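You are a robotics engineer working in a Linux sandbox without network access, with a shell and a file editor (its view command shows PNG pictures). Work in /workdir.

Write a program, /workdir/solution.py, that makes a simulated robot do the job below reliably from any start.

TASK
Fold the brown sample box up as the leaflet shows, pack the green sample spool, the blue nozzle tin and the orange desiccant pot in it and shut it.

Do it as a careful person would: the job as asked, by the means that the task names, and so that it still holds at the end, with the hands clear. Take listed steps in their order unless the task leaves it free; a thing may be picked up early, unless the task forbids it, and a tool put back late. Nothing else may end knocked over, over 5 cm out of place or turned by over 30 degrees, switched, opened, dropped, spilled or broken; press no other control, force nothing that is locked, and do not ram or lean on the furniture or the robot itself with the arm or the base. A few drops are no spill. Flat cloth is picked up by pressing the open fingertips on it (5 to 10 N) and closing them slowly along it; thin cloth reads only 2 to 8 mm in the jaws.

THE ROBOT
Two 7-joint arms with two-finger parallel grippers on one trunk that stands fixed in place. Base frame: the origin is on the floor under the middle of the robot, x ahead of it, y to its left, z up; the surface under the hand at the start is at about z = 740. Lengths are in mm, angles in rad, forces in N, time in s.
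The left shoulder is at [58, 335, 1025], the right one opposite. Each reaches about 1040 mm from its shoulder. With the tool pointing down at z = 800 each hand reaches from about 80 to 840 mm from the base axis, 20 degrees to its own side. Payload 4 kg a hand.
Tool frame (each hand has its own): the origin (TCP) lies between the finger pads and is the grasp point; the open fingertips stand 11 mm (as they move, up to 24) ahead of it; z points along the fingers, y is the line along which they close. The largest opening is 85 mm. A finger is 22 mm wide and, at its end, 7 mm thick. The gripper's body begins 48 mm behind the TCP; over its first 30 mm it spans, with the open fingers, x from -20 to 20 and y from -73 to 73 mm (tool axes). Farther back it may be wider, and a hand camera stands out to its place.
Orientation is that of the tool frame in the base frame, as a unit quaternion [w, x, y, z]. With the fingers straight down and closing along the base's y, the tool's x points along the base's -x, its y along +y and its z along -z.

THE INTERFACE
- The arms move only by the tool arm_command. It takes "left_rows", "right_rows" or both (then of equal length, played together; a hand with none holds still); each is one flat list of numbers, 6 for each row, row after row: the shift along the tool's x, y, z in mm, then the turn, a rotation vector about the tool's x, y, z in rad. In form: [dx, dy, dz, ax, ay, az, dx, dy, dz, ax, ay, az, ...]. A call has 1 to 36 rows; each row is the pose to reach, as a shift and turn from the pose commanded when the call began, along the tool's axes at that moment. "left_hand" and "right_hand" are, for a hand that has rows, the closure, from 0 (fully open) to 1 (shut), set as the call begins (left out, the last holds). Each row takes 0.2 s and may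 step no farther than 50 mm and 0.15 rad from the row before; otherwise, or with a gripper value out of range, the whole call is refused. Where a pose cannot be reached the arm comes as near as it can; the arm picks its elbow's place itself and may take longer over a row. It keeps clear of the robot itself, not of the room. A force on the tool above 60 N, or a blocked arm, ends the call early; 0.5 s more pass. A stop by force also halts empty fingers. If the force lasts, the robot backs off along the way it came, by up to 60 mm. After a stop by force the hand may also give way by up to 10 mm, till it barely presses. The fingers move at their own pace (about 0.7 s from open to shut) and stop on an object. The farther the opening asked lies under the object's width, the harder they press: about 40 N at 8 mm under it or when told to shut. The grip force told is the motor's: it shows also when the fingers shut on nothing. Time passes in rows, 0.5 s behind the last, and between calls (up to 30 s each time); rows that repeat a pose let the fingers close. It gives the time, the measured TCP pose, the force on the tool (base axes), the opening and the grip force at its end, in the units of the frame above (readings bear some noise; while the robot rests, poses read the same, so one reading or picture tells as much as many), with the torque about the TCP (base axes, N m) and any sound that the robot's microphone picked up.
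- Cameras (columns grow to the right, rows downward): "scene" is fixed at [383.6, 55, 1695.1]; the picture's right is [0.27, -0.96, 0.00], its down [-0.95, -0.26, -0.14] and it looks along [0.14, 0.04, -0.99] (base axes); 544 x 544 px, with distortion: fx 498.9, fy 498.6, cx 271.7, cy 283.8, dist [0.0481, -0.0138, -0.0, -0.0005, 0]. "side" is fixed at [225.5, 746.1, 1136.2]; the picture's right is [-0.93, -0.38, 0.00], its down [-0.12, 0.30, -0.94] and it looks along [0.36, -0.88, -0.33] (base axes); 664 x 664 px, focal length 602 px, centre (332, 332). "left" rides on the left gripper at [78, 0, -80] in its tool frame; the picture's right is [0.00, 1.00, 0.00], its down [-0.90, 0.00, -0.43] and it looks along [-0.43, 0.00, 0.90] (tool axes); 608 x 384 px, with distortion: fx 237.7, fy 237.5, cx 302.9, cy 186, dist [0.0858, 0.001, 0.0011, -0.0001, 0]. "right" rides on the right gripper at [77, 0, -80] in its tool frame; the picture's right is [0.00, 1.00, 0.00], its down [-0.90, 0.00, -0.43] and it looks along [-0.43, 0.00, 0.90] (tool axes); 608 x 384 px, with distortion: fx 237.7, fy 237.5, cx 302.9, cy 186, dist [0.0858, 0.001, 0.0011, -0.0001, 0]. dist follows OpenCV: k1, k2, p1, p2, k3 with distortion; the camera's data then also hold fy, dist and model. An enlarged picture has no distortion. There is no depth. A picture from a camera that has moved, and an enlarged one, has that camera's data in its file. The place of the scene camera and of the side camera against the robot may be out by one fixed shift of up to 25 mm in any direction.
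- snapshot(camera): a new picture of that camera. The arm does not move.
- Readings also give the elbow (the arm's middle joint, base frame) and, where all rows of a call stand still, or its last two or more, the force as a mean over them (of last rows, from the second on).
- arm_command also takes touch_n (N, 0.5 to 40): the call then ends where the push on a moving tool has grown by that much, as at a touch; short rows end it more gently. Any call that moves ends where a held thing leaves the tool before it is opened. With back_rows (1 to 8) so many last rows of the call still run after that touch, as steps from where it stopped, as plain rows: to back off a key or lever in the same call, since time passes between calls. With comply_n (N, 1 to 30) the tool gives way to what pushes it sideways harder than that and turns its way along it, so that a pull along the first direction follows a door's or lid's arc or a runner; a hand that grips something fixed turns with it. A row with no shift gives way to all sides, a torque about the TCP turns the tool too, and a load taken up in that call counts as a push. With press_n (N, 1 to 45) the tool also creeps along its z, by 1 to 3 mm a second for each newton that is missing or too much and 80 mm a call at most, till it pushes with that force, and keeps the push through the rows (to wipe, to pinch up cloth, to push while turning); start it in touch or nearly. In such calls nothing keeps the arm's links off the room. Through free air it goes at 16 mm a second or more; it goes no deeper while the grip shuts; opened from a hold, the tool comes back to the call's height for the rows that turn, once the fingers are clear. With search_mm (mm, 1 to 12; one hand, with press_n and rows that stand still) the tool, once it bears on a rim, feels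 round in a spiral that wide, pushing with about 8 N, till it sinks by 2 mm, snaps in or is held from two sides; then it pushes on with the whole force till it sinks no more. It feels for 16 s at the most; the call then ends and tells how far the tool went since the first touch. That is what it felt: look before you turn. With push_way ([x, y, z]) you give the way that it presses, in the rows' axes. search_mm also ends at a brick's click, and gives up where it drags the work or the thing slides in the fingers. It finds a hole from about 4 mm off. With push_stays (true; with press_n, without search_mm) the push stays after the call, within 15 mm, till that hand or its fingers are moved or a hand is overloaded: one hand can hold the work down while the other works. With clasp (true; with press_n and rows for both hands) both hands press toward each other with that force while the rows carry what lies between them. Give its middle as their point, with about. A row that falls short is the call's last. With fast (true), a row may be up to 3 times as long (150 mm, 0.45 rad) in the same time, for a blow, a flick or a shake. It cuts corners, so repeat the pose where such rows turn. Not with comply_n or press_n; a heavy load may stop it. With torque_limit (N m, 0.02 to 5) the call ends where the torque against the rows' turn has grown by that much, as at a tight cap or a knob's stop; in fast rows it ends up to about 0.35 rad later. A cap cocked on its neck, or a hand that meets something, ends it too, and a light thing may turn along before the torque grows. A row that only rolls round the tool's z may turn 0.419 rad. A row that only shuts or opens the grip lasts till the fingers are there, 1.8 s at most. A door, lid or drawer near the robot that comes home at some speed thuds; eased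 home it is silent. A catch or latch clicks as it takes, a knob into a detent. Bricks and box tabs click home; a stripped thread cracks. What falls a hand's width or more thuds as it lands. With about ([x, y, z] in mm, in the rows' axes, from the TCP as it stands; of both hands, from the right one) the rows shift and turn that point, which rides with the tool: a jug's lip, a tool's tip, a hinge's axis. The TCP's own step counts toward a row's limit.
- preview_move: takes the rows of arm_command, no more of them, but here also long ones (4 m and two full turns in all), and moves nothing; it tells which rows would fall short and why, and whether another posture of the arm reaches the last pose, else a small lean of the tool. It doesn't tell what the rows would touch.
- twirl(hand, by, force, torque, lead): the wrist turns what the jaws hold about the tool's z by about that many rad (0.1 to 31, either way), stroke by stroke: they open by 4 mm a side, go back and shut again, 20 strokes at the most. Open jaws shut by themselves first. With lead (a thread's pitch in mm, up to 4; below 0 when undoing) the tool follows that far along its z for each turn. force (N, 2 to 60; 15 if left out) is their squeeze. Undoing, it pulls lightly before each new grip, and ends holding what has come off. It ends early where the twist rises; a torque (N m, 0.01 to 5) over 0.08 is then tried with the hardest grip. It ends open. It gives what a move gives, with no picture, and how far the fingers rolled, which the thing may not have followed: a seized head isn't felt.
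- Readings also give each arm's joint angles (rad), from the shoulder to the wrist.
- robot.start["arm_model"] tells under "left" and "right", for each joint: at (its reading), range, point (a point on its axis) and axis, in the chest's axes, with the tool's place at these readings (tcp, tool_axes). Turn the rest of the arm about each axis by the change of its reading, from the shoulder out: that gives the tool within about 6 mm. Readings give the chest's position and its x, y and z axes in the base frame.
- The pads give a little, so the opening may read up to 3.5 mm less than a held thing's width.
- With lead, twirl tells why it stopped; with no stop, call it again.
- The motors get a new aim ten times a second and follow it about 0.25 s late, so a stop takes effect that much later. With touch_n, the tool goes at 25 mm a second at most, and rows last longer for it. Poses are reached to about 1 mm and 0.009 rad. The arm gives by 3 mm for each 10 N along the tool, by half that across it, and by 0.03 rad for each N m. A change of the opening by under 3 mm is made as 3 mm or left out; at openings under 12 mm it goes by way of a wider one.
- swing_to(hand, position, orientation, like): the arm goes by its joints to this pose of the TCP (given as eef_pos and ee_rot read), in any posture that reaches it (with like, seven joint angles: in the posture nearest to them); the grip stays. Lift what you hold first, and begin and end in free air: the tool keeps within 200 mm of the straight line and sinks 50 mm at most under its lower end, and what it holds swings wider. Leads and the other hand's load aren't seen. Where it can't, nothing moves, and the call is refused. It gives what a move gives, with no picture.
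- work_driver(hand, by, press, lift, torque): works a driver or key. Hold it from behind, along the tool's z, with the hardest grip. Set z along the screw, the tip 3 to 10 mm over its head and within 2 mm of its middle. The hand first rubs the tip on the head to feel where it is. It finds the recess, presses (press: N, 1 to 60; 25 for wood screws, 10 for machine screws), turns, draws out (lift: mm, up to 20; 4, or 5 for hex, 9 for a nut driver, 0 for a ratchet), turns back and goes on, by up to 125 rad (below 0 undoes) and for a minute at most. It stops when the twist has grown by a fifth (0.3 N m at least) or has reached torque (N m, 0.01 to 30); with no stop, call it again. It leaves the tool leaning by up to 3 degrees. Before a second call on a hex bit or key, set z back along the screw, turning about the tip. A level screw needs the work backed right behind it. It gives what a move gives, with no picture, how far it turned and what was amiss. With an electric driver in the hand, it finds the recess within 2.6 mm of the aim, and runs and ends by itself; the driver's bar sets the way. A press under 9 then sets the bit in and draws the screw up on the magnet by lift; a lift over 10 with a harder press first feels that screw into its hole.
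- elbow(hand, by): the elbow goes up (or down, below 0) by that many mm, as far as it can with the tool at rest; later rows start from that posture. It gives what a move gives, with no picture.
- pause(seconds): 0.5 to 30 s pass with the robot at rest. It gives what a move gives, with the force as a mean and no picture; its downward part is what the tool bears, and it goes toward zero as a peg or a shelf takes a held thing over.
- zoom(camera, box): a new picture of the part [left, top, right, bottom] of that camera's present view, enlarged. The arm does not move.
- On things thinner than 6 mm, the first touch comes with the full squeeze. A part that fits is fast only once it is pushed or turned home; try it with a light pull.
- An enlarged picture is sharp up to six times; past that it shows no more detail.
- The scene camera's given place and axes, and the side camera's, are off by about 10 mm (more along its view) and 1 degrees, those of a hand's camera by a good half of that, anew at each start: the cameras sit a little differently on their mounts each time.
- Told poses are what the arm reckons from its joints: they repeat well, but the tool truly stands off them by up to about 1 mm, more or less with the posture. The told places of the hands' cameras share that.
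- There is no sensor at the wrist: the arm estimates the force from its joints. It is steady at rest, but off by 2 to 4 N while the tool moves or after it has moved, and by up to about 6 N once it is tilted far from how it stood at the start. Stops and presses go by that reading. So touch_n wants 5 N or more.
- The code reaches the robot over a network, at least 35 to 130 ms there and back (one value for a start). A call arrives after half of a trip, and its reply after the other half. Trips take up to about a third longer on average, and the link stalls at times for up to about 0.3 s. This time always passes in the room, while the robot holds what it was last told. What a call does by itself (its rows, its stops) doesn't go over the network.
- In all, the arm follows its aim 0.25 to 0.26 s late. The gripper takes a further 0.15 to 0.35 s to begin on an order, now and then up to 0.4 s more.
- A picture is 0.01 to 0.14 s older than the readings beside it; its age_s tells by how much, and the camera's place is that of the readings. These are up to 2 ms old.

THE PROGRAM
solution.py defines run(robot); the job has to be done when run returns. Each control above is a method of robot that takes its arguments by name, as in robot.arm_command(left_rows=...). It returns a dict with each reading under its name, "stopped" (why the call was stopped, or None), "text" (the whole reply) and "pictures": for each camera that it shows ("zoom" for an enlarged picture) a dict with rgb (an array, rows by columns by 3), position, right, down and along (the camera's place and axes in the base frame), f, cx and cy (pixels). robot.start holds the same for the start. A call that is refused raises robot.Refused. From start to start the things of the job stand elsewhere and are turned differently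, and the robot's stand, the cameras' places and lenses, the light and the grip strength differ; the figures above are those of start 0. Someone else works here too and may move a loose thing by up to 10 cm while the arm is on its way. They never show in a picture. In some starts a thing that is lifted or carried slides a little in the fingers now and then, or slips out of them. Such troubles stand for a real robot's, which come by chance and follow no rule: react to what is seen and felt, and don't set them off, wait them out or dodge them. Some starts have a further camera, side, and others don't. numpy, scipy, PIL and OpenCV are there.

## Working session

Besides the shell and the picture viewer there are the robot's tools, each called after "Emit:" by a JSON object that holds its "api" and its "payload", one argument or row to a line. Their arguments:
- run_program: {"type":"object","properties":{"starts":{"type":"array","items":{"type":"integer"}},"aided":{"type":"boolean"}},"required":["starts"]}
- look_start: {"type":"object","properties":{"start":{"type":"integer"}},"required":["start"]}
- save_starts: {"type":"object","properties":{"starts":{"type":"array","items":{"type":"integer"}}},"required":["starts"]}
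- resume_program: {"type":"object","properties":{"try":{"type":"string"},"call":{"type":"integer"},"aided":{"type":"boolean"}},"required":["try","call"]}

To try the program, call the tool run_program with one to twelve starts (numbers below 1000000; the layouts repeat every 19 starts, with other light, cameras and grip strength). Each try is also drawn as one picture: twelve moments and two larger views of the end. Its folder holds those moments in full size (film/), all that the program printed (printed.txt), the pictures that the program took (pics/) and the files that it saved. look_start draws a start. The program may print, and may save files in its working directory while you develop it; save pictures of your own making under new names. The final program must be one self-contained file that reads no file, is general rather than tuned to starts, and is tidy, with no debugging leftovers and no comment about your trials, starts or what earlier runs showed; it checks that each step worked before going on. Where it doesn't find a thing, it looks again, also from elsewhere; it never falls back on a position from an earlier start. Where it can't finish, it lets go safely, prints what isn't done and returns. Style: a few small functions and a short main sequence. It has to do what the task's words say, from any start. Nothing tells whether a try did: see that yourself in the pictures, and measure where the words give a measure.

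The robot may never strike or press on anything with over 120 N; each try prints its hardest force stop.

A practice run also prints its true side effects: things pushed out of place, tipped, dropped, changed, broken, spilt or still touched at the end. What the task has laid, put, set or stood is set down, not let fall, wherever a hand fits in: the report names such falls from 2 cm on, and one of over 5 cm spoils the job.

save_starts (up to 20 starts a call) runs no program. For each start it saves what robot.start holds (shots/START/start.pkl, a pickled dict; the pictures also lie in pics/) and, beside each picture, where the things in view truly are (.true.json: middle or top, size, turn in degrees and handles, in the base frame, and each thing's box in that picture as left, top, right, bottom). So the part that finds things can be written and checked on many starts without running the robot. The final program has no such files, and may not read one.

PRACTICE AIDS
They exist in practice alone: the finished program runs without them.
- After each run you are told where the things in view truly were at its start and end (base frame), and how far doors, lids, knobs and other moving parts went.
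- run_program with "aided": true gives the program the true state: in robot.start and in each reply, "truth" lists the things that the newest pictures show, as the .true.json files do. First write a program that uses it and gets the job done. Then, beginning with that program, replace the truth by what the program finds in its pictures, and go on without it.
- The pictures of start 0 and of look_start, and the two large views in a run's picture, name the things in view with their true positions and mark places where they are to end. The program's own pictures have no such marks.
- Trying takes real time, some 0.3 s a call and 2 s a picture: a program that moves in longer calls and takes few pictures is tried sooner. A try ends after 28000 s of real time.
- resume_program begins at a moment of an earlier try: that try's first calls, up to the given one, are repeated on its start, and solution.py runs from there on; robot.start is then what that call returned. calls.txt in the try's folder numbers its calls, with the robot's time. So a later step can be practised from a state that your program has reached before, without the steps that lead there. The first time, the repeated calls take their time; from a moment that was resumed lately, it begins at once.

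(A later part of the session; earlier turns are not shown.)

```bash
cd /workdir; cat parts/a_geom.py parts/b_arms.py
```

```text
"""Folds the sample box, packs it and shuts it.

Lengths are in mm, angles in degrees, and heights count from the table top.  The box
frame has its origin in the middle of the box's floor, x to the right, y toward the lid.
A pose is [x, y, z, heading, lean x, lean y]: the tip of the shut fingers, the side
that the hand's camera is on, and the way that the hand leans over from upright.
"""
import copy
import itertools
import re
from collections import namedtuple

import cv2
import numpy as np
from scipy.optimize import least_squares
from scipy.spatial.transform import Rotation

HANDS = ('left', 'right')
TABLE = 740.
TIP = 24.           # the shut fingertips stand this far ahead of the TCP
FINGER = 11.        # half the width of a finger


class Trouble(Exception):
    """A step did not go as planned."""


# ---------------------------------------------------------------- geometry

def sin(angle):
    return np.sin(np.radians(angle))


def cos(angle):
    return np.cos(np.radians(angle))


def wrap(angle):
    return (angle + 180) % 360 - 180


def bearing(vector):
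    return np.degrees(np.arctan2(vector[..., 1], vector[..., 0]))


def unit(angle):
    return np.array([cos(angle), sin(angle)])


def spin(points, angle):
    """Points turned about the upright axis."""
    points = np.array(points, float)
    points[..., :2] = points[..., :2] @ np.array([unit(angle), unit(angle + 90)])
    return points


def tool_axes(poses):
    """The tool's axes, as columns, for one pose or many."""
    heading, lean_x, lean_y = np.radians(np.asarray(poses, float)[..., 3:]).T
    zero = 0 * heading
    lean = Rotation.from_rotvec(np.transpose([-lean_y, lean_x, zero]))
    return (lean * Rotation.from_rotvec(np.transpose([zero, zero, heading]))).as_matrix() * [1, -1, -1]


def raised(pose, height):
    return np.r_[pose[:2], max(pose[2], height), pose[3:]]


def refine(path, step=45., turn=8.):
    """The path cut into pieces no longer than step and turn, without its first pose."""
    pieces = []
    for a, b in zip(path[:-1], path[1:]):
        d = b - a
        n = int(max(np.linalg.norm(d[:3]) / step, (abs(d[3]) + np.linalg.norm(d[4:])) / turn)) + 1
        pieces.append(np.linspace(a, b, n + 1)[1:])
    return np.concatenate(pieces)


class Frame:
    """A place and a heading on the table."""

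    def __init__(self, x, y, yaw):
        self.origin, self.yaw = np.array([x, y, 0.]), yaw

    def world(self, points):
        return self.origin + spin(points, self.yaw)

    def local(self, points):
        return spin(np.asarray(points) - self.origin, -self.yaw)

    def part(self, x, y, yaw):
        """The frame that stands at x, y and yaw in this one."""
        return Frame(*self.world([x, y, 0])[:2], self.yaw + yaw)

    def near(self, other, mm):
        """Whether no part of the box would lie much farther apart than this in the two frames."""
        return np.linalg.norm(self.origin - other.origin) + 2 * abs(wrap(self.yaw - other.yaw)) < mm

    def pose(self, point, heading, lean=(0, 0)):
        return np.r_[self.world(point), self.yaw + heading, spin(lean, self.yaw)]
# ---------------------------------------------------------------- the arms

SHOULDER = {'left': np.array([58., 335., 285.]), 'right': np.array([58., -335., 285.])}
PARK = {'left': np.array([350., 400., 170.]), 'right': np.array([350., -400., 170.])}
UPPER_ARM, FOREARM, WRIST = 420.8, 314.3, 333.5
TRAVEL = 95.        # the fingertips cross the work at this height
# Balls that cover a hand: place in the tool's axes, from the fingertips, radius, and shift along y as it opens.
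HAND = np.array([[x, y * side, -z, radius, share * side] for side in (-1, 1) for x, y, z, radius, share in
                 [(-5, 3, 7, 7, .5), (5, 3, 7, 7, .5), (0, 3, 22, 11, .5), (0, 8, 38, 13, .5), (0, 24, 52, 18, .4),
                  (0, 46, 76, 21, .1), (56, 25, 162, 23, 0)]]
                + [[0, 0, -80, 30, 0], [-36, 0, -116, 24, 0], [80, 0, -108, 24, 0], [52, 0, -130, 14, 0]]
                + [[0, 0, -z, 40, 0] for z in range(115, 270, 30)] + [[0, 0, -300, 44, 0], [0, 0, -WRIST, 44, 0]])
RADII = np.r_[HAND[:, 3], [44] * 6, 55, 55]


def outreach(hand, poses):
    """From the shoulder to the wrist."""
    return poses[..., :3] - WRIST * tool_axes(poses)[..., 2] - SHOULDER[hand]


def twist(hand, poses):
    """How far the wrist is turned from the middle of its range."""
    return poses[..., 3] - bearing(outreach(hand, poses))


def unwound(hand, path):
    """The path, with the whole turns that keep the wrist nearest to the middle of its range."""
    path = np.array(path, float)
    path[..., 3] -= 360 * np.round(np.mean(twist(hand, path)) / 360)
    return path


def arm_balls(hand, poses, opening=0.):
    """The middles of the balls that cover the hand and its arm, at each pose."""
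    out = outreach(hand, poses)
    span = np.linalg.norm(out, axis=1, keepdims=True)
    along = out / span
    side = np.cross([0, 0, 1], along)
    side /= np.linalg.norm(side, axis=1, keepdims=True)
    foot = np.minimum((UPPER_ARM ** 2 - FOREARM ** 2 + span ** 2) / (2 * span), UPPER_ARM)
    swivel = -0.17 * twist(hand, poses)[:, None]
    elbow = along * foot + np.sqrt(UPPER_ARM ** 2 - foot ** 2) * (
        cos(swivel) * np.cross(along, side) + sin(swivel) * side)
    arm = [out + (elbow - out) * t for t in np.arange(1, 8) / 7] + [elbow * 0.75]
    places = HAND[:, :3] + np.outer(HAND[:, 4], [0, opening, 0])
    fingers = poses[:, None, :3] + np.einsum('nij,mj->nmi', tool_axes(poses), places)
    return np.concatenate([fingers, SHOULDER[hand] + np.stack(arm, 1)], 1)


def gap(balls, others, radii):
    """The least room between an arm's balls and other balls."""
    a, b = balls.reshape(-1, 3), others.reshape(-1, 3)
    squares = (a * a).sum(1)[:, None] + (b * b).sum(1) - 2 * a @ b.T
    return (np.sqrt(abs(squares)) - np.resize(RADII, len(a))[:, None] - np.resize(radii, len(b))).min()


def compliance(hand, pose):
    """The matrix that tells by how many mm the fingertips give for each newton."""
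    out = outreach(hand, pose)
    span = np.linalg.norm(out)
    give = span / 850 * np.outer([0.39, 0, 1], [0.39, 0, 1]) + np.diag([0.74, span / 620, 0])
    return spin(spin(give, bearing(out)).T, bearing(out))


def pressing(hand, pose, force):
    """The aim that makes fingertips at this pose push with this force."""
    return pose + np.r_[compliance(hand, pose) @ force, 0, 0, 0]


def parked(hand, pose):
    """The pose at the side from which the hand comes to this one, and to which it returns."""
    return np.r_[PARK[hand], bearing(PARK[hand] - SHOULDER[hand]) + 0.85 * twist(hand, pose), 0, 0]


def way_in(hand, pose, height=TRAVEL):
    return [raised(parked(hand, pose), height), raised(pose, height), pose]


class Arms:
    """Moves the hands through poses and keeps the latest readings."""

    def __init__(self, robot):
        self.robot, self.reading, self.clicks, self.aim = robot, robot.start, 0, {}
        for hand, sense in zip(HANDS, (-1, 1)):
            wrist = np.degrees(self.reading[hand + '_joint angles'][6])
            self.aim[hand] = np.array([0, 0, 0, sense * wrist, 0, 0])
            self.aim[hand] = self.pose(hand)

    def pose(self, hand):
        """Where the hand is measured to be."""
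        axes = Rotation.from_quat(np.roll(self.reading[hand + '_ee_rot'], -1)).as_matrix()
        tip = self.reading[hand + '_eef_pos'] + TIP * axes[:, 2] - [0, 0, TABLE]
        lean = np.degrees(np.arccos(np.clip(-axes[2, 2], -1, 1))) * unit(bearing(-axes[:, 2]))
        upright = tool_axes([0, 0, 0, 0, *lean]).T @ axes[:, 0]
        near = self.aim[hand][3]
        return np.r_[tip, near + wrap(-bearing(upright) - near), lean]

    def give(self, hand):
        """How far the hand is pushed off its aim: a measure of the force on it."""
        return (self.pose(hand) - self.aim[hand])[:3]

    def opening(self, hand):
        return self.reading[hand + '_gripper_width']

    def call(self, control, **arguments):
        self.reading = getattr(self.robot, control)(**arguments)
        self.clicks += ''.join(re.findall('heard:.*', self.reading['text'])).count('click')
        return self.reading

    def rows(self, hand, poses):
        start, axes = tool_axes(self.aim[hand]), tool_axes(poses)
        shift = poses[:, :3] - TIP * axes[..., 2] - (self.aim[hand][:3] - TIP * start[:, 2])
        return np.c_[shift @ start, Rotation.from_matrix(start.T @ axes).as_rotvec()].ravel().tolist()

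    def move(self, paths, openings=None, step=45., carrying=False, **options):
        """Runs each hand through its poses, all in the same calls."""
        paths = {h: refine(np.vstack([self.aim[h], p]), step) for h, p in paths.items()}
        count = max(map(len, paths.values()))
        paths = {h: np.vstack([p] + [p[-1]] * (count - len(p))) for h, p in paths.items()}
        grips = {h + '_hand': 1 - mm / 85 for h, mm in (openings or {}).items()}
        while count:
            turned = np.max([abs(p[:, 3:] - self.aim[h][3:]).sum(1) for h, p in paths.items()], 0)
            n = min(36, count, *np.flatnonzero(turned > 165))
            rows = {h + '_rows': self.rows(h, p[:n]) for h, p in paths.items()}
            self.call('arm_command', **rows, **grips, **options)
            self.aim.update({h: p[n - 1] for h, p in paths.items()})
            stop = self.reading['stopped'] or ''
            short = re.search(r'(\w+) hand out of reach.*?row (\d+)', self.reading['text'])
            if short and not stop:
                self.aim.update({h: p[int(short[2]) - 1] for h, p in paths.items()}, **{short[1]: self.pose(short[1])})
                raise Trouble('a pose is out of reach')
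            if stop:
                self.aim.update({h: self.pose(h) for h in paths})
                if carrying or 'left the tool' not in stop:
                    raise Trouble(stop)
                done = int(re.search(r'row (\d+)', stop)[1]) - 1
                return self.move({h: p[done:] for h, p in paths.items()}, openings, step, **options)
            paths, count = {h: p[n:] for h, p in paths.items()}, count - n

    def grip(self, hand, opening):
        self.move({hand: [self.aim[hand]] * 2}, {hand: opening})

    def wait(self, seconds):
        self.call('pause', seconds=seconds)

    def park(self, *hands, height=TRAVEL):
        """Lifts the hands and takes them to the sides, one after the other."""
        for hand in hands:
            if np.linalg.norm(self.aim[hand][:2] - PARK[hand][:2]) > 5:
                self.move({hand: way_in(hand, self.aim[hand], height)[1::-1]})
                if np.linalg.norm(self.give(hand)) > 5:
                    self.aim[hand] = self.pose(hand)

    def can_follow(self, plan):
        """Whether the robot finds that a parked hand reaches all of this plan."""
        poses = refine(np.array([self.aim[plan.hand], *way_in(plan.hand, plan.path[0])[:2]]), 150, 45)
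        poses = np.vstack([poses, plan.path[::len(plan.path) // 20 + 1]])
        return 'short by' not in self.robot.preview_move(**{plan.hand + '_rows': self.rows(plan.hand, poses)})['text']

    def enter(self, hand, pose, opening=0., height=TRAVEL):
        """Brings a parked hand to above the pose."""
        self.move({hand: way_in(hand, pose, height)[:2]}, {hand: opening})


def strain(hand, path, obstacles):
    """How awkward the path is for this arm; infinite where it can't be done."""
    span = np.linalg.norm(outreach(hand, path), axis=1)
    room = gap(arm_balls(hand, path), obstacles[:, :3], obstacles[:, 3])
    if span.max() > 715 or span.min() < 280 or room < 0 or path[:, 0].min() < 200:
        return np.inf
    return (max(0, span.max() - 660) ** 2 / 150 + max(0, 12 - room) + np.linalg.norm(path[:, 4:], axis=1).max() / 3
            + (abs(twist(hand, path)).max() / 120) ** 4 + span.max() / 200)


Plan = namedtuple('Plan', 'cost hand choice path balls')


def ranked(options, obstacles, height=TRAVEL):
    """Plans for either hand from options, (cost, choice, path), the easiest first."""
    plans = []
    for (cost, choice, path), hand in itertools.product(options, HANDS):
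        path = unwound(hand, path)
        cost += strain(hand, path, obstacles)
        if np.isfinite(cost):
            sweep = [refine(np.array(way_in(hand, path[0], height)), 45, 30), refine(np.vstack([path[0], path]), 40, 10)]
            plans.append(Plan(cost, hand, choice, path, arm_balls(hand, np.vstack(sweep))))
    if not plans:
        raise Trouble('no hand can get there')
    return sorted(plans, key=lambda plan: plan.cost)


def best_pair(workers, holders, mismatch):
    """The cost of the working and the holding hand that go best together, and these two."""
    best = np.inf, None, None
    for work in workers:
        for hold in holders:
            if work.cost + hold.cost >= best[0]:
                break
            cost = work.cost + hold.cost + mismatch(work.choice, hold.path[0])
            if hold.hand != work.hand and cost < best[0]:
                room = gap(work.balls, arm_balls(hold.hand, hold.path), RADII)
                cost += max(0, 35 - room) ** 2 / 40 if room > 6 else np.inf
                if cost < best[0]:
                    best = cost, work, hold
    return best
```

```bash
cd /workdir; cat parts/d_steps.py
```

```text
# ---------------------------------------------------------------- folding the tray

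FLOOR = 2.5         # the height at which fingertips bear on flat card
BEAR = 15.          # N with which a finger bears on an edge, so that friction lifts it
SET = 5.            # s for which a crease is held overbent, so that it stays


def chain_end(lengths, bends, short=0.):
    """Where the outer face of a chain of bent panels ends, less short: (out from the crease, up)."""
    slopes = np.cumsum(bends)
    lengths = np.r_[lengths[:-1], lengths[-1] - short]
    return np.array([lengths @ cos(slopes) + 1.5 * sin(slopes[-1]),
                     lengths @ sin(slopes) + 1.5 - 1.5 * cos(slopes[-1])])


def push(slope, along, across):
    """A force toward the crease along a panel at this slope, and across it the way it folds."""
    return across * unit(slope + 90) - along * unit(slope)


def holder_options(box, spots):
    """Ways to press on the card, at one or more points each; the hand leans only along its narrow side."""
    for spot, heading, lean in itertools.product(spots, range(0, 360, 45), (0, -10, 10, -20, 20)):
        points = np.atleast_2d(spot) + [0, 0, FINGER * abs(sin(lean))]
        yield 0., None, [box.pose(point, heading, lean * unit(heading)) for point in points]


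class Team:
    """A step in which one hand holds the card down, and answers each push, while the other works on it.

    Making a team plans the step.  Its bends are those at which the creases should rest afterward.
    """
    height, weight, openings = TRAVEL, 32., (0, 0)      # of the way in; N of the hold; of worker and holder

    def __init__(self, scene, options, holds):
        self.scene, self.arms = scene, scene.arms
        workers, holders = (ranked(ways, scene.obstacles(), self.height) for ways in (options, holds))
        for _ in range(30):
            self.cost, work, hold = best_pair(workers, holders, self.mismatch)
            unfit = [plan for plan in (work, hold) if plan and not scene.allows(plan)]
            if not unfit:
                break
            workers, holders = ([plan for plan in plans if plan is not unfit[0]] for plans in (workers, holders))
        if unfit or not work:
            raise Trouble('no room for both hands')
        self.hand, self.choice, self.path = work.hand, work.choice, work.path
        self.holder, (self.spot, *self.later) = hold.hand, hold.path

    def mismatch(self, choice, hold):
        return 0.

    def holding(self, force=(0, 0, 0)):
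        return pressing(self.holder, self.spot, [-force[0], -force[1], -self.weight])

    def begin(self):
        self.arms.enter(self.holder, self.spot, self.openings[1], self.height)
        self.arms.move({self.holder: [raised(self.spot, 60)]})
        self.scene.confirm()
        self.arms.move({self.holder: [raised(self.spot, 12), self.spot, self.holding()]})
        self.arms.enter(self.hand, self.path[0], self.openings[0], self.height)

    def stroke(self, steps, opening=None):
        """Runs the working hand through (pose, force)."""
        turns = lambda pose: 360 * np.round((self.path[0][3] - pose[3]) / 360)
        work = [pressing(self.hand, pose + [0, 0, 0, turns(pose), 0, 0], force) for pose, force in steps]
        self.arms.move({self.hand: work, self.holder: [self.holding(force) for _, force in steps]},
                       None if opening is None else {self.hand: opening})

    def glide(self, poses, opening=None):
        self.stroke([(pose, np.zeros(3)) for pose in poses], opening)

    def end(self):
        self.arms.park(self.hand, height=self.height)
        if self.arms.aim[self.holder][2] < self.spot[2]:
            self.arms.move({self.holder: [self.spot]})
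        self.arms.park(self.holder, height=self.height)

    def done(self):
        return all(abs(self.scene.bends[name] - bend) < 16 for name, bend in self.bends.items())


def at_crease(crease, choice, place, force=(0, 0), tilt=0.):
    """The pose and force for shut fingers whose inner lower edge is at place, (out, up) from the crease."""
    spot, heading, lean = choice[0], choice[1], np.add(choice[2], [tilt, 0])
    axes = tool_axes([0, 0, 0, heading, *lean])
    tip = [place[0], spot, place[1] + 7 * abs(axes[2, 1])] + FINGER * axes[:, 0] * np.sign(axes[0, 0])
    return crease.pose(tip, heading, lean), spin([force[0], 0, force[1]], crease.yaw)


class Fold(Team):
    """Folds a chain of panels about a crease whose frame has x pointing out along the flat card."""
    shares, slope, grip, force = [1], 60, 7, 8

    def __init__(self, scene, crease, spots, holds):
        self.crease, self.length = crease, sum(self.lengths)
        reach = [(self.length + 7, 0), (self.length / 2, self.length / 2), chain_end(self.lengths, self.shapes[-1], 8)]
        usable = [spot for spot in spots if not scene.brink(crease.world([self.length, spot, 0]))]
        choices = itertools.product(usable, (0, 180), itertools.product((0, -8), (0, -12, 12, -22, 22)))
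        options = [(abs(choice[0]) / 25 - choice[2][0] / 2, choice, [at_crease(crease, choice, place)[0] for place in reach])
                   for choice in choices]
        super().__init__(scene, options, holder_options(scene.box, [(*hold, FLOOR) for hold in holds]))

    def mismatch(self, choice, hold):
        return abs(self.crease.local(hold[:3])[1] - choice[0]) / 12

    def trace(self, points):
        self.stroke([at_crease(self.crease, self.choice, *point) for point in points])

    def feel_edge(self, force):
        """Bears on the flat panel's edge and sets the crease by where that is."""
        start, edge = self.length + 7, (self.length, 0)
        self.trace([((start, 10),), ((start, 0), (0, -5))])
        for _ in range(3):
            self.trace([(edge, (-force, -5))] * 2)
            miss = (self.arms.pose(self.hand) - at_crease(self.crease, self.choice, edge)[0])[:2] @ unit(self.crease.yaw)
            self.crease = self.crease.part(miss, 0, 0)
            if abs(miss) < 2:
                return
        raise Trouble('no edge where the panel should end')

    def lift(self):
        """Lifts the edge by friction, far enough to leave it standing off the table."""
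        for force in (BEAR, BEAR + 3, BEAR + 6):
            self.feel_edge(force)
            points = [(chain_end(self.lengths, np.multiply(self.shares, s)), push(s, force, min(s / 6 - 2, 3)))
                      for s in np.arange(0, self.slope + 1, 5)]
            self.trace(points[:7])
            held = np.linalg.norm(self.arms.give(self.hand)) > 4
            if held:
                self.trace(points[7:])
                self.arms.wait(2)
            (out, up), far = points[-1 if held else 6][0], self.length + 7
            self.trace([((out + 10, up + 2),), ((far, up * 0.7),), ((far, 1),)])
            if held:
                return
        raise Trouble('the edge slips off the fingers')

    def bend(self):
        """Pushes the panels through their shapes, reaching past the edge, and holds the last."""
        points = []
        for bends in self.shapes:
            slope = sum(bends)
            place = chain_end(self.lengths, bends, self.grip * (slope >= 90)) - [0, self.grip * (slope < 90)]
            points.append((np.maximum(place, [-np.inf, 1]), push(slope, 4 * max(0, cos(slope)), 4)))
        self.trace(points + [(points[-1][0], push(slope, 0, self.force))])
        self.arms.wait(SET)
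        self.trace([(place,) for place, _ in points[:len(points) // 4:-1]])

    def work(self):
        if sum(self.scene.bends.get(name, 0) for name in self.bends) < 20:
            self.lift()
        else:
            self.trace([((self.length + 7, 1),)])
        self.bend()


class Side(Fold):
    lengths, grip, shapes = [41.3], 8, np.linspace([20], [149], 12)

    def __init__(self, scene, side):
        sign, self.bends = SIDES[side], {f'{side} side': 88}
        super().__init__(scene, scene.box.part(91.5 * sign, 0, 90 - 90 * sign), (0, -30, 30),
                         [(-55 * sign, y) for y in (-30, 0, 30)])


def ear_sweep(box, side, end, choice):
    """Poses that swing an ear round; the fingers roll toward its root, so as not to drag the side in."""
    heading, lean = choice
    axes = tool_axes([0, 0, 0, heading, *lean])
    for angle in np.linspace(-35, 140, 15):
        along, out = np.array([[-side * sin(angle), end * cos(angle), 0], [side * cos(angle), end * sin(angle), 0]])
        thick = 1.5 + FINGER * abs(out @ axes[:, :2]).sum() + 25 * max(0, out @ axes[:, 2])
        radius = np.interp(angle, [10, 90, 140], [43, 28, 28])
        yield box.pose([92.5 * side, 65.7 * end, 12] + radius * along + thick * out, heading, lean)


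class Ears(Team):
    """Swings in the two ears of a side."""

    def __init__(self, scene, side):
        sign, self.bends = SIDES[side], {f'{side} front ear': 88, f'{side} back ear': 88}
        self.sweeps = lambda choice: [list(ear_sweep(scene.box, sign, end, choice)) for end in (-1, 1)]
        leans = [(0, 0)] + [lean * unit(way) for lean in (10, 20) for way in range(0, 360, 45)]
        options = [(0., choice, np.vstack([sweep[::2] for sweep in self.sweeps(choice)]))
                   for choice in itertools.product(range(0, 360, 45), leans)]
        super().__init__(scene, options, holder_options(scene.box, [(-50 * sign, y, FLOOR) for y in (-25, 0, 25)]))

    def work(self):
        for poses in self.sweeps(self.choice):
            self.glide([raised(poses[0], 62)] + poses)
            self.arms.wait(SET)
            self.glide(poses[:6:-1] + [raised(poses[7], 62)])


class Front(Fold):
    """Raises the front wall with its top and the inner wall."""
    lengths, shares, slope, grip, force = [41.1, 6.8, 38.1], (0, 0.7, 0.3), 65, 16, 4
    shapes = [(0, 15, 3), (0, 24, 6), (8, 32, 10), (20, 38, 13), (35, 40, 13), (50, 40, 13), (70, 36, 12), (92, 32, 8)]
    bends = {'front wall': 49, 'wall top': 24, 'inner wall': 7}

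    def __init__(self, scene):
        super().__init__(scene, scene.box.part(0, -69, -90), (0, -20, 20), [(x, 45) for x in (-30, 0, 30)])

    def work(self):
        super().work()
        self.trace([((60, 50),)])


def drawback(opening):
    """How far the open fingertips stand behind the shut ones."""
    return 57 * (cos(5.9) - np.sqrt(1 - (opening / 114 - sin(5.9)) ** 2))


def straddling(crease, choice, place, opening, lean):
    """The pose of open jaws, leaning outward, whose inner pad ends at place, (out, up) from the crease."""
    spot, heading, aside = choice
    out, up = place + opening / 2 * unit(-lean) - drawback(opening) * unit(90 - lean)
    return crease.pose([out, spot, up], heading, (lean, aside))


class Lock(Team):
    """One hand rolls the inner wall over the ears and pinches it; the other then presses its tabs home."""
    height, openings, bends = 110., (44, 0), {'front wall': 90, 'wall top': 84, 'inner wall': 96}
    # Bends of the three creases, the hand's lean and its downward push, for each opening of the jaws.
    stages = [[((30, 24, 7), 25, 0), ((49, 24, 7), 25, 0), ((70, 34, 11), 25, 1), ((86, 35, 10), 25, 3),
               ((86, 42, 24), 25, 5), ((87, 48, 42), 25, 7)],
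              [((90, 48, 60), 25, 8)], [((90, 48, 80), 25, 8)], [((90, 50, 92), 22, 8)], [((90, 52, 103), 15, 7)],
              [((90, 56, 112), 7, 5)]]

    def __init__(self, scene):
        self.crease = scene.box.part(0, -69, -90)
        options = [(0., choice, [self.rolling(choice, *self.stages[i][0])[0] for i in (0, 1, -1)])
                   for choice in itertools.product((-35, 35), (-90, 90), (0, -10, 10))]
        super().__init__(scene, options, holder_options(scene.box, [[(x / 2, 45, FLOOR), (x, -64, 44)] for x in (-72, 72)]))

    def rolling(self, choice, bends, lean, force):
        """The pose, force and opening that hold the panels in this shape."""
        place = chain_end(Front.lengths, bends, 9) + 7 * np.clip((180 - lean - sum(bends)) / 15, 0, 1) * unit(-lean)
        opening = 44 if sum(bends) < 180 else (1.5 - place[0]) / cos(lean)
        return straddling(self.crease, choice, place, opening, lean), [0, 0, -force], opening

    def work(self):
        for stage in self.stages:
            steps = [self.rolling(self.choice, *shape) for shape in stage]
            self.stroke([step[:2] for step in steps + steps[-1:] * 2], steps[-1][2])
        pinch = straddling(self.crease, self.choice, np.array([-8.5, 12]), 10, 0)
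        self.glide([pinch] * 3, 10)
        clicks, floor, self.spot = self.arms.clicks, self.spot, self.later[0]
        self.arms.move({self.holder: [floor, raised(floor, 62), raised(self.spot, 62), self.spot, self.holding()]})
        for _ in range(4):
            self.glide([pinch] * 4, 0)
            self.glide([pinch] * 4, 15)
            if self.arms.clicks >= clicks + 2:
                return self.glide([pinch] * 3, 26)
        self.glide([pinch] * 4, 70)
        raise Trouble('the tabs do not click')


# ---------------------------------------------------------------- folding the lid

class Wing(Fold):
    lengths, shapes = [31], np.linspace([20], [168], 13)

    def __init__(self, scene, side):
        sign, self.bends = SIDES[side], {f'{side} wing': 101}
        super().__init__(scene, scene.box.part(86.8 * sign, 187, 90 - 90 * sign), (0, -12, 12),
                         [(-48 * sign, y) for y in (160, 187, 210)])


class Flap(Fold):
    """Bends the flap only so far that it springs against the front wall, which keeps the lid shut."""
    lengths, shapes, bends = [32.4], np.linspace([20], [95], 13), {'flap': 59}

    def __init__(self, scene):
        super().__init__(scene, scene.box.part(0, 238, 90), (0, -40, 40), [(x, 135) for x in (-50, 0, 50)])


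BACK = 41.2         # the back wall's height


class Back(Team):
    """One hand holds a side wall; the other swings the back wall up by a wing, which keeps the lid straight."""
    height, weight, openings, bends = 185., 0., (30, 24), {'back wall': 40}

    def __init__(self, scene):
        self.crease = scene.box.part(0, 69, 90)
        options = [(0., choice, [self.on_wing(choice, bend) for bend in (0, 45, 90)])
                   for choice in itertools.product((-85.5, 85.5), (0, 180))]
        holds = [(0., None, [scene.box.pose([x, -28, 24], heading, (0, -lean))])
                 for x, heading, lean in itertools.product((-91.5, 91.5), (-90, 90), (20, 35))]
        super().__init__(scene, options, holds)

    def on_wing(self, choice, bend, off=0.):
        """The pose of jaws on a wing when the back wall stands at this angle, or drawn off it."""
        spot, heading = choice
        lean = 42 - 0.8 * bend
        out, up = chain_end([BACK + 62], [bend]) + 18 * unit(bend + 90) + off * unit(90 - lean)
        return self.crease.pose([out, spot, up], heading, (lean, 0))

    def work(self):
        swing = lambda bends: [self.on_wing(self.choice, bend) for bend in bends]
        self.arms.grip(self.holder, 0)
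        self.glide(swing([0]))
        self.glide(swing([0] * 4), 0)
        self.glide(swing(range(0, 91, 6)))
        self.arms.wait(SET)
        self.glide(swing(range(90, 50, -6)))
        self.glide(swing([54] * 4), 30)
        self.glide([self.on_wing(self.choice, 54, 40)])
        self.arms.grip(self.holder, 24)


class Shut(Team):
    """One hand rolls the lid over; the other backs the front wall, then tucks the flap in."""
    height, weight, bends = 185., 0., {'back wall': 87, 'lid': 92, 'flap': 89}
    # Bends of the back wall and the lid, how far from its crease the lid is pushed, the hand's lean and its push.
    roll = [(16, 0, 145, 45, 0), (20, 0, 104, 45, 0), (40, 0, 104, 45, 0), (55, 4, 100, 45, 0), (70, 8, 100, 40, 0),
            (72, 8, 36, 35, 0), (80, 9, 36, 28, 1), (90, 12, 36, 20, 2), (90, 25, 36, 15, 4), (90, 40, 36, 10, 4),
            (90, 52, 36, 8, 4), (89, 66, 36, 8, 4)]
    # The way of the finger that tucks the flap in, (out, up) from the front wall's foot, and its push.
    tuck = [((16, 36), 0), ((16, 74), 0), ((7, 74), 0), ((1, 60), 2), ((-5, 50), 4), ((-10, 46), 5)]

    def __init__(self, scene):
        self.crease, self.front = scene.box.part(0, 69, 90), scene.box.part(0, -69, -90)
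        options = [(0., choice, [self.closing(choice, *self.roll[i])[0] for i in (0, 3, 5, 7, -1)])
                   for choice in itertools.product([0], [0], [(0, 0), (0, -10), (0, 10)])]
        tuck = [at_crease(self.front, (0, 0, (0, 0)), place)[0] for place, _ in self.tuck]
        super().__init__(scene, options, [(0., None, [at_crease(self.front, (0, 0, (20, 0)), (3, 28))[0]] + tuck)])

    def closing(self, choice, wall, lid, reach, tilt, force):
        return at_crease(self.crease, choice, chain_end([BACK, reach], [wall, lid]), push(wall + lid, 0, force), tilt)

    def close(self, *shapes):
        self.stroke([self.closing(self.choice, *shape) for shape in shapes])

    def work(self):
        self.close(*self.roll)
        way = [pressing(self.holder, pose, spin([-force, 0, 0], self.front.yaw))
               for pose, (_, force) in zip(self.later, self.tuck)]
        self.arms.move({self.holder: way})
        stop, self.spot = self.spot, way[-1]
        self.close((88, 78, 36, 0, 9), (88, 86, 36, 0, 12), (88, 86, 36, 0, 12))
        self.arms.move({self.holder: [self.later[3], self.later[0], stop]})
        self.spot, self.height = stop, TRAVEL
        self.close((90, 60, 40, 8, 0), (90, 78, 100, 8, 0), (90, 88, 100, 8, 3), *[(90, 91, 102, 8, 5)] * 3)
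```

```bash
cd /workdir; cat parts/c_sight.py parts/c_zscene.py
```

```text
# ---------------------------------------------------------------- the shapes

# Each panel's parent, the way it points from its crease, and its outline, flat, from that crease on.
# The middle panels are given by their right half, the paired ones by the right one.
MIDDLE = {'floor': (None, 90, [(91.5, -69), (91.5, 69)]),
          'front wall': ('floor', -90, [(92.5, -69), (92.5, -110.1)]),
          'wall top': ('front wall', -90, [(88.3, -110.1), (88, -116.9)]),
          'inner wall': ('wall top', -90, [(88, -116.9), (85.5, -155)]),
          'back wall': ('floor', 90, [(91.3, 69), (91.3, 110.2)]),
          'lid': ('back wall', 90, [(87, 110.2), (87, 238)]),
          'flap': ('lid', 90, [(81.5, 238), (70.5, 270.3)])}
PAIRED = {'side': ('floor', 0, [(91.5, -65.7), (132.3, -65.7), (132.3, 65.7), (91.5, 65.7)]),
          'front ear': ('side', -90, [(94.4, -65.7), (94.4, -117.5), (120, -117.5), (130.3, -97.5), (130.3, -65.7)]),
          'back ear': ('side', 90, [(94.4, 65.7), (94.4, 113.5), (121, 113.5), (130.3, 94), (130.3, 65.7)]),
          'wing': ('lid', 0, [(87, 116.2), (93, 117.5), (100, 123), (113, 141), (119, 153), (119, 219), (87, 231)]),
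          'tab': ('inner wall', -90, [(33, -155), (35, -157.6), (65, -157.6), (67, -155)])}
SIDES = {'left': -1, 'right': 1}
PANELS = {name: (parent, way, np.vstack([half, np.flipud(half) * [-1, 1]])) for name, (parent, way, half) in MIDDLE.items()}
PANELS.update({f'{hand} {name}': (parent if parent in MIDDLE else f'{hand} {parent}', 90 + side * (way - 90),
                                  np.multiply(outline, [side, 1]))
               for name, (parent, way, outline) in PAIRED.items() for hand, side in SIDES.items()})


def prism(outline, low, high):
    return np.array([np.column_stack([outline, [z] * len(outline)]) for z in (low, high)])


def folded(bends):
    """The corners of each panel's two faces in the box frame, when the creases are bent by these angles."""
    moves, panels = {None: (np.eye(3), 0)}, {}
    for name, (parent, way, outline) in PANELS.items():
        (axes, shift), root = moves[parent], np.append(outline[0], 1.5)
        turn = cv2.Rodrigues(np.append(unit(way - 90), 0) * np.radians(bends.get(name, 0)))[0]
        axes, shift = moves[name] = axes @ turn, shift + axes @ (root - turn @ root)
        panels[name] = prism(outline, 0, 3) @ axes.T + shift
    return panels


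def disc(radius):
    return radius * unit(np.arange(0, 360, 15)).T


def oblong(length, width):
    return np.array([(1, 1), (-1, 1), (-1, -1), (1, -1)]) * [length / 2, width / 2]


# ---------------------------------------------------------------- pictures

GRAIN = 2.          # the size of a pixel in a plan of the table


class Lens:
    """What is learnt about a camera: how far its told place is off, turn and shift, and how it shows the table."""

    def __init__(self):
        self.error, self.white = np.zeros(6), None


class View:
    """A picture, as its warmth, greenness and light against the table's, and a mask of what is known in it."""

    def __init__(self, picture, lens):
        red, green, blue = cv2.split(np.log(cv2.GaussianBlur(np.float32(picture['rgb']), (0, 0), 0.7) + 6))
        tones = np.dstack([red - blue, green - (red + blue) / 2, green])
        if lens.white is None:
            bright = tones[green > np.percentile(green, 55)]
            lens.white = np.median(bright[bright[:, 0] < np.percentile(bright[:, 0], 60)], axis=0)
        self.picture, self.error, self.tones, self.known = picture, lens.error, tones - lens.white, 0 * green

    def camera(self):
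        axes = np.array([self.picture[k] for k in ('right', 'down', 'along')])
        return (self.picture['position'] - [0, 0, TABLE] + self.error[3:] @ axes,
                cv2.Rodrigues(np.radians(self.error[:3]))[0] @ axes)

    def pixels(self, points):
        position, axes = self.camera()
        x, y, depth = np.moveaxis((points - position) @ axes.T, -1, 0)
        x, y = x / np.maximum(depth, 1), y / np.maximum(depth, 1)
        k1, k2, p1, p2, k3 = self.picture.get('dist', [0] * 5)
        r = np.minimum(x * x + y * y, 3)
        gain = 1 + r * (k1 + r * (k2 + r * k3))
        x, y = x * gain + 2 * p1 * x * y + p2 * (r + 2 * x * x), y * gain + 2 * p2 * x * y + p1 * (r + 2 * y * y)
        return np.stack([self.picture['cx'] + self.picture['f'] * x,
                         self.picture['cy'] + self.picture.get('fy', self.picture['f']) * y], -1)

    def shadow(self, points):
        """The places on the table that these points hide."""
        position = self.camera()[0]
        return (position + (points - position) * position[2] / (position[2] - points[..., 2:]))[..., :2]

    def plan(self, likeness, middle, reach):
        """A likeness, and what is known, laid flat on the table round middle, with x along the rows."""
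        steps = GRAIN * np.arange(-(reach // GRAIN), reach // GRAIN + 1)
        x, y = np.meshgrid(middle[0] + steps, middle[1] + steps)
        pixels = self.pixels(np.dstack([x, y, 0 * x]))
        return likeness(*cv2.split(sample(self.tones, pixels))), sample(self.known, pixels)

    def cover(self, frame, solids):
        """A mask of what these solids hide."""
        mask = 0 * self.known
        for corners in solids:
            paint(mask, self.pixels(frame.world(corners)), 1)
        return mask


def sample(image, pixels):
    return cv2.remap(image, np.float32(pixels), None, cv2.INTER_LINEAR)


def paint(canvas, corners, value):
    hull = cv2.convexHull(np.int32(np.round(corners.reshape(-1, 2) * 16)))
    cv2.fillConvexPoly(canvas, hull, value, shift=4)


def morph(plan, operation, mm):
    size = int(mm / GRAIN) | 1
    return cv2.morphologyEx(plan, operation, cv2.getStructuringElement(cv2.MORPH_ELLIPSE, (size, size)))


def ramp(values, none, full):
    return np.clip((values - none) / (full - none), 0, 1)


def brown(warm, green, light):
    return ramp(warm, 0.14, 0.32) * ramp(warm, 1., 0.8) * ramp(light, -2.2, -1.8)


def blue(warm, green, light):
    return morph(ramp(warm, -0.16, -0.34), cv2.MORPH_CLOSE, 38)


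def black(warm, green, light):
    dark = ramp(morph(light, cv2.MORPH_BLACKHAT, 74), 0.3, 0.7) * ramp(warm, 0.25, 0.1)
    return morph(dark, cv2.MORPH_CLOSE, 18)


def lettered(warm, green, light):
    detail = ramp(morph(light, cv2.MORPH_GRADIENT, 4), 0.07, 0.14)
    return morph(detail, cv2.MORPH_CLOSE, 14) * (1 - brown(warm, green, light))


def bare(warm, green, light):
    return np.float32((morph(light, cv2.MORPH_GRADIENT, 4) < 0.15) & (abs(warm) < 0.14) & (green < 0.1) & (light > -0.55))


def stencil(view, frame, solids, reach):
    """Weights that compare the plan of these solids with a rim round them."""
    half = int(reach // GRAIN)
    inside = np.zeros((2 * half + 1, 2 * half + 1), np.float32)
    for corners in solids:
        paint(inside, (view.shadow(frame.world(corners)) - frame.origin[:2]) / GRAIN + half, 1)
    rim = morph(inside, cv2.MORPH_DILATE, 18) - inside
    return inside / max(inside.sum(), 1) - rim / max(rim.sum(), 1)


def match(view, likeness, solids, middle, stray, yaws):
    """The frame within stray of middle in which the solids best cover the likeness, and how well, up to 1."""
    reach = max(np.linalg.norm(view.shadow(middle + c) - middle[:2], axis=-1).max() for c in solids) + 30
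    plan, known = view.plan(likeness, middle, reach + stray)
    found = []
    for yaw in yaws:
        scores = cv2.matchTemplate(plan * (1 - known), stencil(view, Frame(*middle[:2], yaw), solids, reach), cv2.TM_CCORR)
        _, score, _, place = cv2.minMaxLoc(scores)
        found.append((Frame(*middle[:2] + GRAIN * np.subtract(place, len(scores) // 2), yaw), score))
    return max(found, key=lambda entry: entry[1])


def outline_hits(view, frame, panels, reach):
    """Points on the box's outline, the outward normal at each in the picture, and where along it the card ends."""
    points, aheads = [], []
    for corners in panels:
        for a, b in zip(corners.swapaxes(0, 1), np.roll(corners, -1, 1).swapaxes(0, 1)):
            length = np.linalg.norm(b[0] - a[0])
            for t in np.arange(3, length - 2, 5):
                points.append(a + (b - a) * t / length)
                aheads.append(points[-1][0] + (b - a)[0] / length)
    points = np.array(points)
    faces = view.pixels(frame.world(points))
    normals = unit(bearing(view.pixels(frame.world(aheads)) - faces[:, 0]) + 90).T
    across = lambda image, middles, steps: sample(image, middles[:, None] + normals[:, None] * np.c_[steps])
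    beside = across(view.cover(frame, panels), faces.mean(1), [-5, -3, 3, 5]) @ [0.5, 0.5, -0.5, -0.5]
    normals *= np.sign(beside)[:, None]
    outer = np.arange(len(points)), np.einsum('nfk,nk->nf', faces, normals).argmax(1)
    steps = np.arange(-reach - 1, reach + 1.1, 0.25)
    warm = np.clip(across(view.tones, faces[outer], steps)[..., 0], -0.1, 0.7)
    drop = warm[:, :-8] - warm[:, 8:]
    peak = np.maximum(drop - 0.7 * drop.max(1, keepdims=True), 0)
    ends = peak @ steps[4:-4] / (peak.sum(1) + 1e-9)
    within, beyond = across(view.tones, faces[outer] + normals * ends[:, None], [-3, 3]).transpose(1, 2, 0)
    good = (abs(beside) > 0.9) & (drop.max(1) > 0.12) & (brown(*within) > 0.5) & beyond.any(0)
    return points[outer][good], normals[good], (np.sum(faces[outer] * normals, 1) + ends)[good]


CAMERA_ERROR = np.array([1, 1, 1, 12, 12, 12])      # how far a camera is usually off


def fit_box(views, frame, bends, errors=()):
    """The frame that lays the box's outline on the views, and how many points agree; errors are fitted with it."""
    def misses(guess):
        for error, values in zip(errors, guess[3:].reshape(-1, 6)):
            error[:] = values
        return np.concatenate([np.sum(view.pixels(Frame(*guess[:3]).world(points)) * normals, 1) - ends
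                               for view, (points, normals, ends) in zip(views, hits)])

    def costs(guess):
        miss = misses(guess)
        return np.r_[miss / np.hypot(1, 4 * miss / reach) ** 0.75, (guess[:3] - start) / 50,
                     3 * (guess[3:].reshape(-1, 6) / CAMERA_ERROR).ravel()]

    start = np.r_[frame.origin[:2], frame.yaw]
    guess = np.concatenate([start, *errors])
    for reach in (12, 8, 5, 3, 2) if errors else (8, 4, 2):
        hits = [outline_hits(view, Frame(*guess[:3]), folded(bends).values(), reach) for view in views]
        guess = least_squares(costs, guess).x
    return Frame(*guess[:3]), np.sum(abs(misses(guess)) < 1)


# Each item's length, width and height, its place in the box, its likeness, and the shape of that.
Item = namedtuple('Item', 'size place likeness shape')
ITEMS = {'blue nozzle tin': Item((59, 39, 20), (10, 10), blue, prism(oblong(58, 38), 10, 20)),
         'green sample spool': Item((56, 56, 24), (-45, 10), black, prism(disc(28), 0, 24)),
         'orange desiccant pot': Item((35, 35, 28), (54, 10), lettered, prism(disc(18.5), 0, 28))}


def find_item(view, item, middle, stray):
    """The item's frame within stray of middle, or None; it is then known in the view."""
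    yaws = range(0, 180, 3) if item.size[0] != item.size[1] else [0]
    frame, _ = match(view, item.likeness, [item.shape], middle, stray, yaws[::4])
    frame, score = match(view, item.likeness, [item.shape], frame.origin, 16, yaws)
    frame.score = score
    if score > 0.45:
        view.known = np.maximum(view.known, view.cover(frame, [item.shape * [1.2, 1.2, 1]]))
        return frame


def clear_top(view, box):
    """The corners of the oblong of table round the flat blank on which nothing but the items stands."""
    view.known = np.maximum(view.known, view.cover(box, folded({}).values()))
    plan, known = view.plan(bare, box.origin, 500)
    clear = morph(np.maximum(plan, morph(known, cv2.MORPH_DILATE, 18)), cv2.MORPH_CLOSE, 4)
    clear, middle = cv2.morphologyEx(clear, cv2.MORPH_OPEN, np.ones((31, 31))), len(clear) // 2
    run = lambda shares: middle + np.array([-np.argmax(np.r_[shares[middle::-1], 0] < 0.8),
                                            np.argmax(np.r_[shares[middle:], 0] < 0.8)])
    rows = run(clear[:, middle - 10:middle + 50].mean(1))
    columns = run(clear[slice(*rows)].mean(0))
    rows = run(clear[:, slice(*columns)].mean(1))
    return box.origin[:2] + GRAIN * (np.c_[columns, rows] - middle)


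def fit_bends(view, frame, bends, aims):
    """The bends, on the way from those given to the aims, or off it, with which the box best covers the card."""
    card = 2 * brown(*cv2.split(view.tones)) - 1

    def score(change):
        cover = view.cover(frame, folded({**bends, **change}).values())
        return np.vdot(card, cover) - 2 * sum(abs(change[name] - aims[name]) for name in aims)

    best = max(({name: bends.get(name, 0) * (1 - t) + aims[name] * t for name in aims} for t in np.linspace(0, 1, 13)), key=score)
    for name in [*aims] * min(len(aims), 2):
        best = max(({**best, name: bend} for bend in range(aims[name] % 3, 115, 3)), key=score)
    return {**bends, **best}
# ---------------------------------------------------------------- the scene

class Scene:
    """Where the box and the items are, how the box is folded, and where the table is clear."""

    def __init__(self, arms):
        self.arms, self.lenses = arms, {camera: Lens() for camera in ('scene', *HANDS)}
        self.box, self.bends, self.items, self.top = Frame(520, 0, 0), {}, {}, None

    def view(self, camera):
        return View(self.arms.robot.snapshot(camera=camera)['pictures'][camera], self.lenses[camera])

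    def close_up(self, wide):
        """The box, enlarged out of the scene camera's view."""
        pixels = wide.pixels(self.box.world(np.vstack([self.corners(), self.corners() * [1, 1, 0]])))
        half = min(np.ptp(pixels, axis=0).max() / 2 + 22, len(wide.known) / 2 - 1)
        middle = np.clip((pixels.min(0) + pixels.max(0)) / 2, half, len(wide.known) - half)
        reply = self.arms.robot.zoom(camera='scene', box=np.r_[middle - half, middle + half].astype(int).tolist())
        return View(reply['pictures']['zoom'], self.lenses['scene'])

    def hand_views(self, hand, target):
        """Pictures of a place from two spots and from opposite sides, which tell the hand camera's errors."""
        toward = target[:2] - SHOULDER[hand][:2]
        spot = SHOULDER[hand][:2] + toward * min(1, 580 / np.linalg.norm(toward))
        now, views = self.arms.aim[hand][3], []
        poses = sorted((unwound(hand, np.r_[spot, 260, self.box.yaw + heading, 0, 0]) for heading in (0, 180)),
                       key=lambda pose: abs(pose[3] - now))
        for pose in [poses[0] - [170, 0, 0, 0, 0, 0]] + poses:
            self.arms.move({hand: [pose] * 3}, {hand: 85})
            views.append(self.view(hand))
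        self.arms.park(hand)
        return views

    def corners(self):
        return np.concatenate(list(folded(self.bends).values()), 1).reshape(-1, 3)

    def locate(self, view, stray, turn, bends=None):
        """The box's frame as this view shows it, near where it was, or None."""
        bends = {**self.bends, **(bends or {})}
        frame, score = match(view, brown, folded(bends).values(), self.box.origin, stray,
                             self.box.yaw + np.arange(-turn, turn + 1, 4))
        return fit_box([view], frame, bends)[0] if score > 0.3 else None

    def survey(self):
        """Finds the flat blank, and on it the errors of all cameras; then the items and the clear part of the table."""
        for _ in range(3):
            wide = self.view('scene')
            rough = self.box = self.locate(wide, 300, 180) or self.box
            close = self.close_up(wide)
            views = [view for hand in HANDS for view in self.hand_views(hand, rough.world([0, 90, 0]))]
            self.box = self.locate(views[1], 300, 180) or rough
            self.lenses['scene'].error[3:] += wide.camera()[1] @ (self.box.origin - rough.origin)
            self.box, _ = fit_box([close] + views, self.box, {}, [lens.error for lens in self.lenses.values()])
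            if all(fit_box([view], self.box, {})[0].near(self.box, 5) for view in (close, views[2], views[5])):
                self.find_items(wide, self.box.world([0, 55, 0]), 400)
                self.top = clear_top(wide, self.box)
                return self.look()
            self.lenses = {camera: Lens() for camera in self.lenses}
        raise Trouble('the flat box is not to be found')

    def find_items(self, view, middle, stray):
        found = {name: find_item(view, item, middle, stray) for name, item in ITEMS.items()}
        self.items = {name: frame for name, frame in found.items() if frame}

    def look(self, aims={}):
        """Finds the box and the items afresh, and how far the creases named in aims have come toward them."""
        wide = self.view('scene')
        box = self.locate(wide, 130, 24, aims) or self.locate(wide, 350, 180, aims)
        if not box:
            raise Trouble('the box is out of sight')
        self.box, close = box, None
        close = self.close_up(wide)
        self.box, _ = fit_box([close], self.box, {**self.bends, **aims})
        if aims:
            self.bends = fit_bends(close, self.box, self.bends, aims)
            self.box, _ = fit_box([close], self.box, self.bends)
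        self.find_items(wide, np.r_[self.top.mean(0), 0], np.ptp(self.top, axis=0).max() / 2)

    def confirm(self):
        """Makes sure, with a hand about to come down, that the box is still in its place."""
        box = self.locate(self.view('scene'), 130, 12)
        if box and not box.near(self.box, 8):
            raise Trouble('the box has been moved')

    def packed(self, name):
        return name in self.items and all(abs(self.box.local(self.items[name].origin)[:2]) < (75, 52))

    def obstacles(self, but=None):
        """Balls that cover the loose items, and a huge one for all that stands behind the clear part of the table."""
        balls = [[*frame.world([x, 0, size[2] / 2]), size[1] / 2 + 2]
                 for name, frame in self.items.items() if name != but and not self.packed(name)
                 for size in [ITEMS[name].size] for x in np.unique(np.array([-0.7, 0.7]) * (size[0] - size[1]))]
        return np.array(balls + [[self.top[1, 0] + 9000, 0, 0, 9000]])

    def allows(self, plan):
        """Whether the robot agrees to a plan; in a scene without arms, steps are only rehearsed."""
        return not self.arms or self.arms.can_follow(plan)

    def brink(self, point):
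        """Whether a finger that feels along the table toward this point might catch on something."""
        (front, right), (_, left) = self.top
        return abs(point[0] - front) < 10 or not right + 32 < point[1] < left - 32

    def passable(self, frames):
        """Whether the box can slide through these frames without running into anything."""
        hull = cv2.convexHull(np.float32(self.corners()[:, :2]))
        (_, right), (back, left) = self.top

        def room(frame):
            x, y, _ = frame.world(np.c_[hull[:, 0], 0 * hull[:, 0, 0]]).T
            return np.array([back - x.max(), y.min() - right, left - y.max()] + [
                -cv2.pointPolygonTest(hull, frame.local(ball[:3])[:2], True) - ball[3] for ball in self.obstacles()[:-1]])

        return np.all([room(frame) for frame in frames] >= np.minimum(room(self.box) - 1, 8))
```

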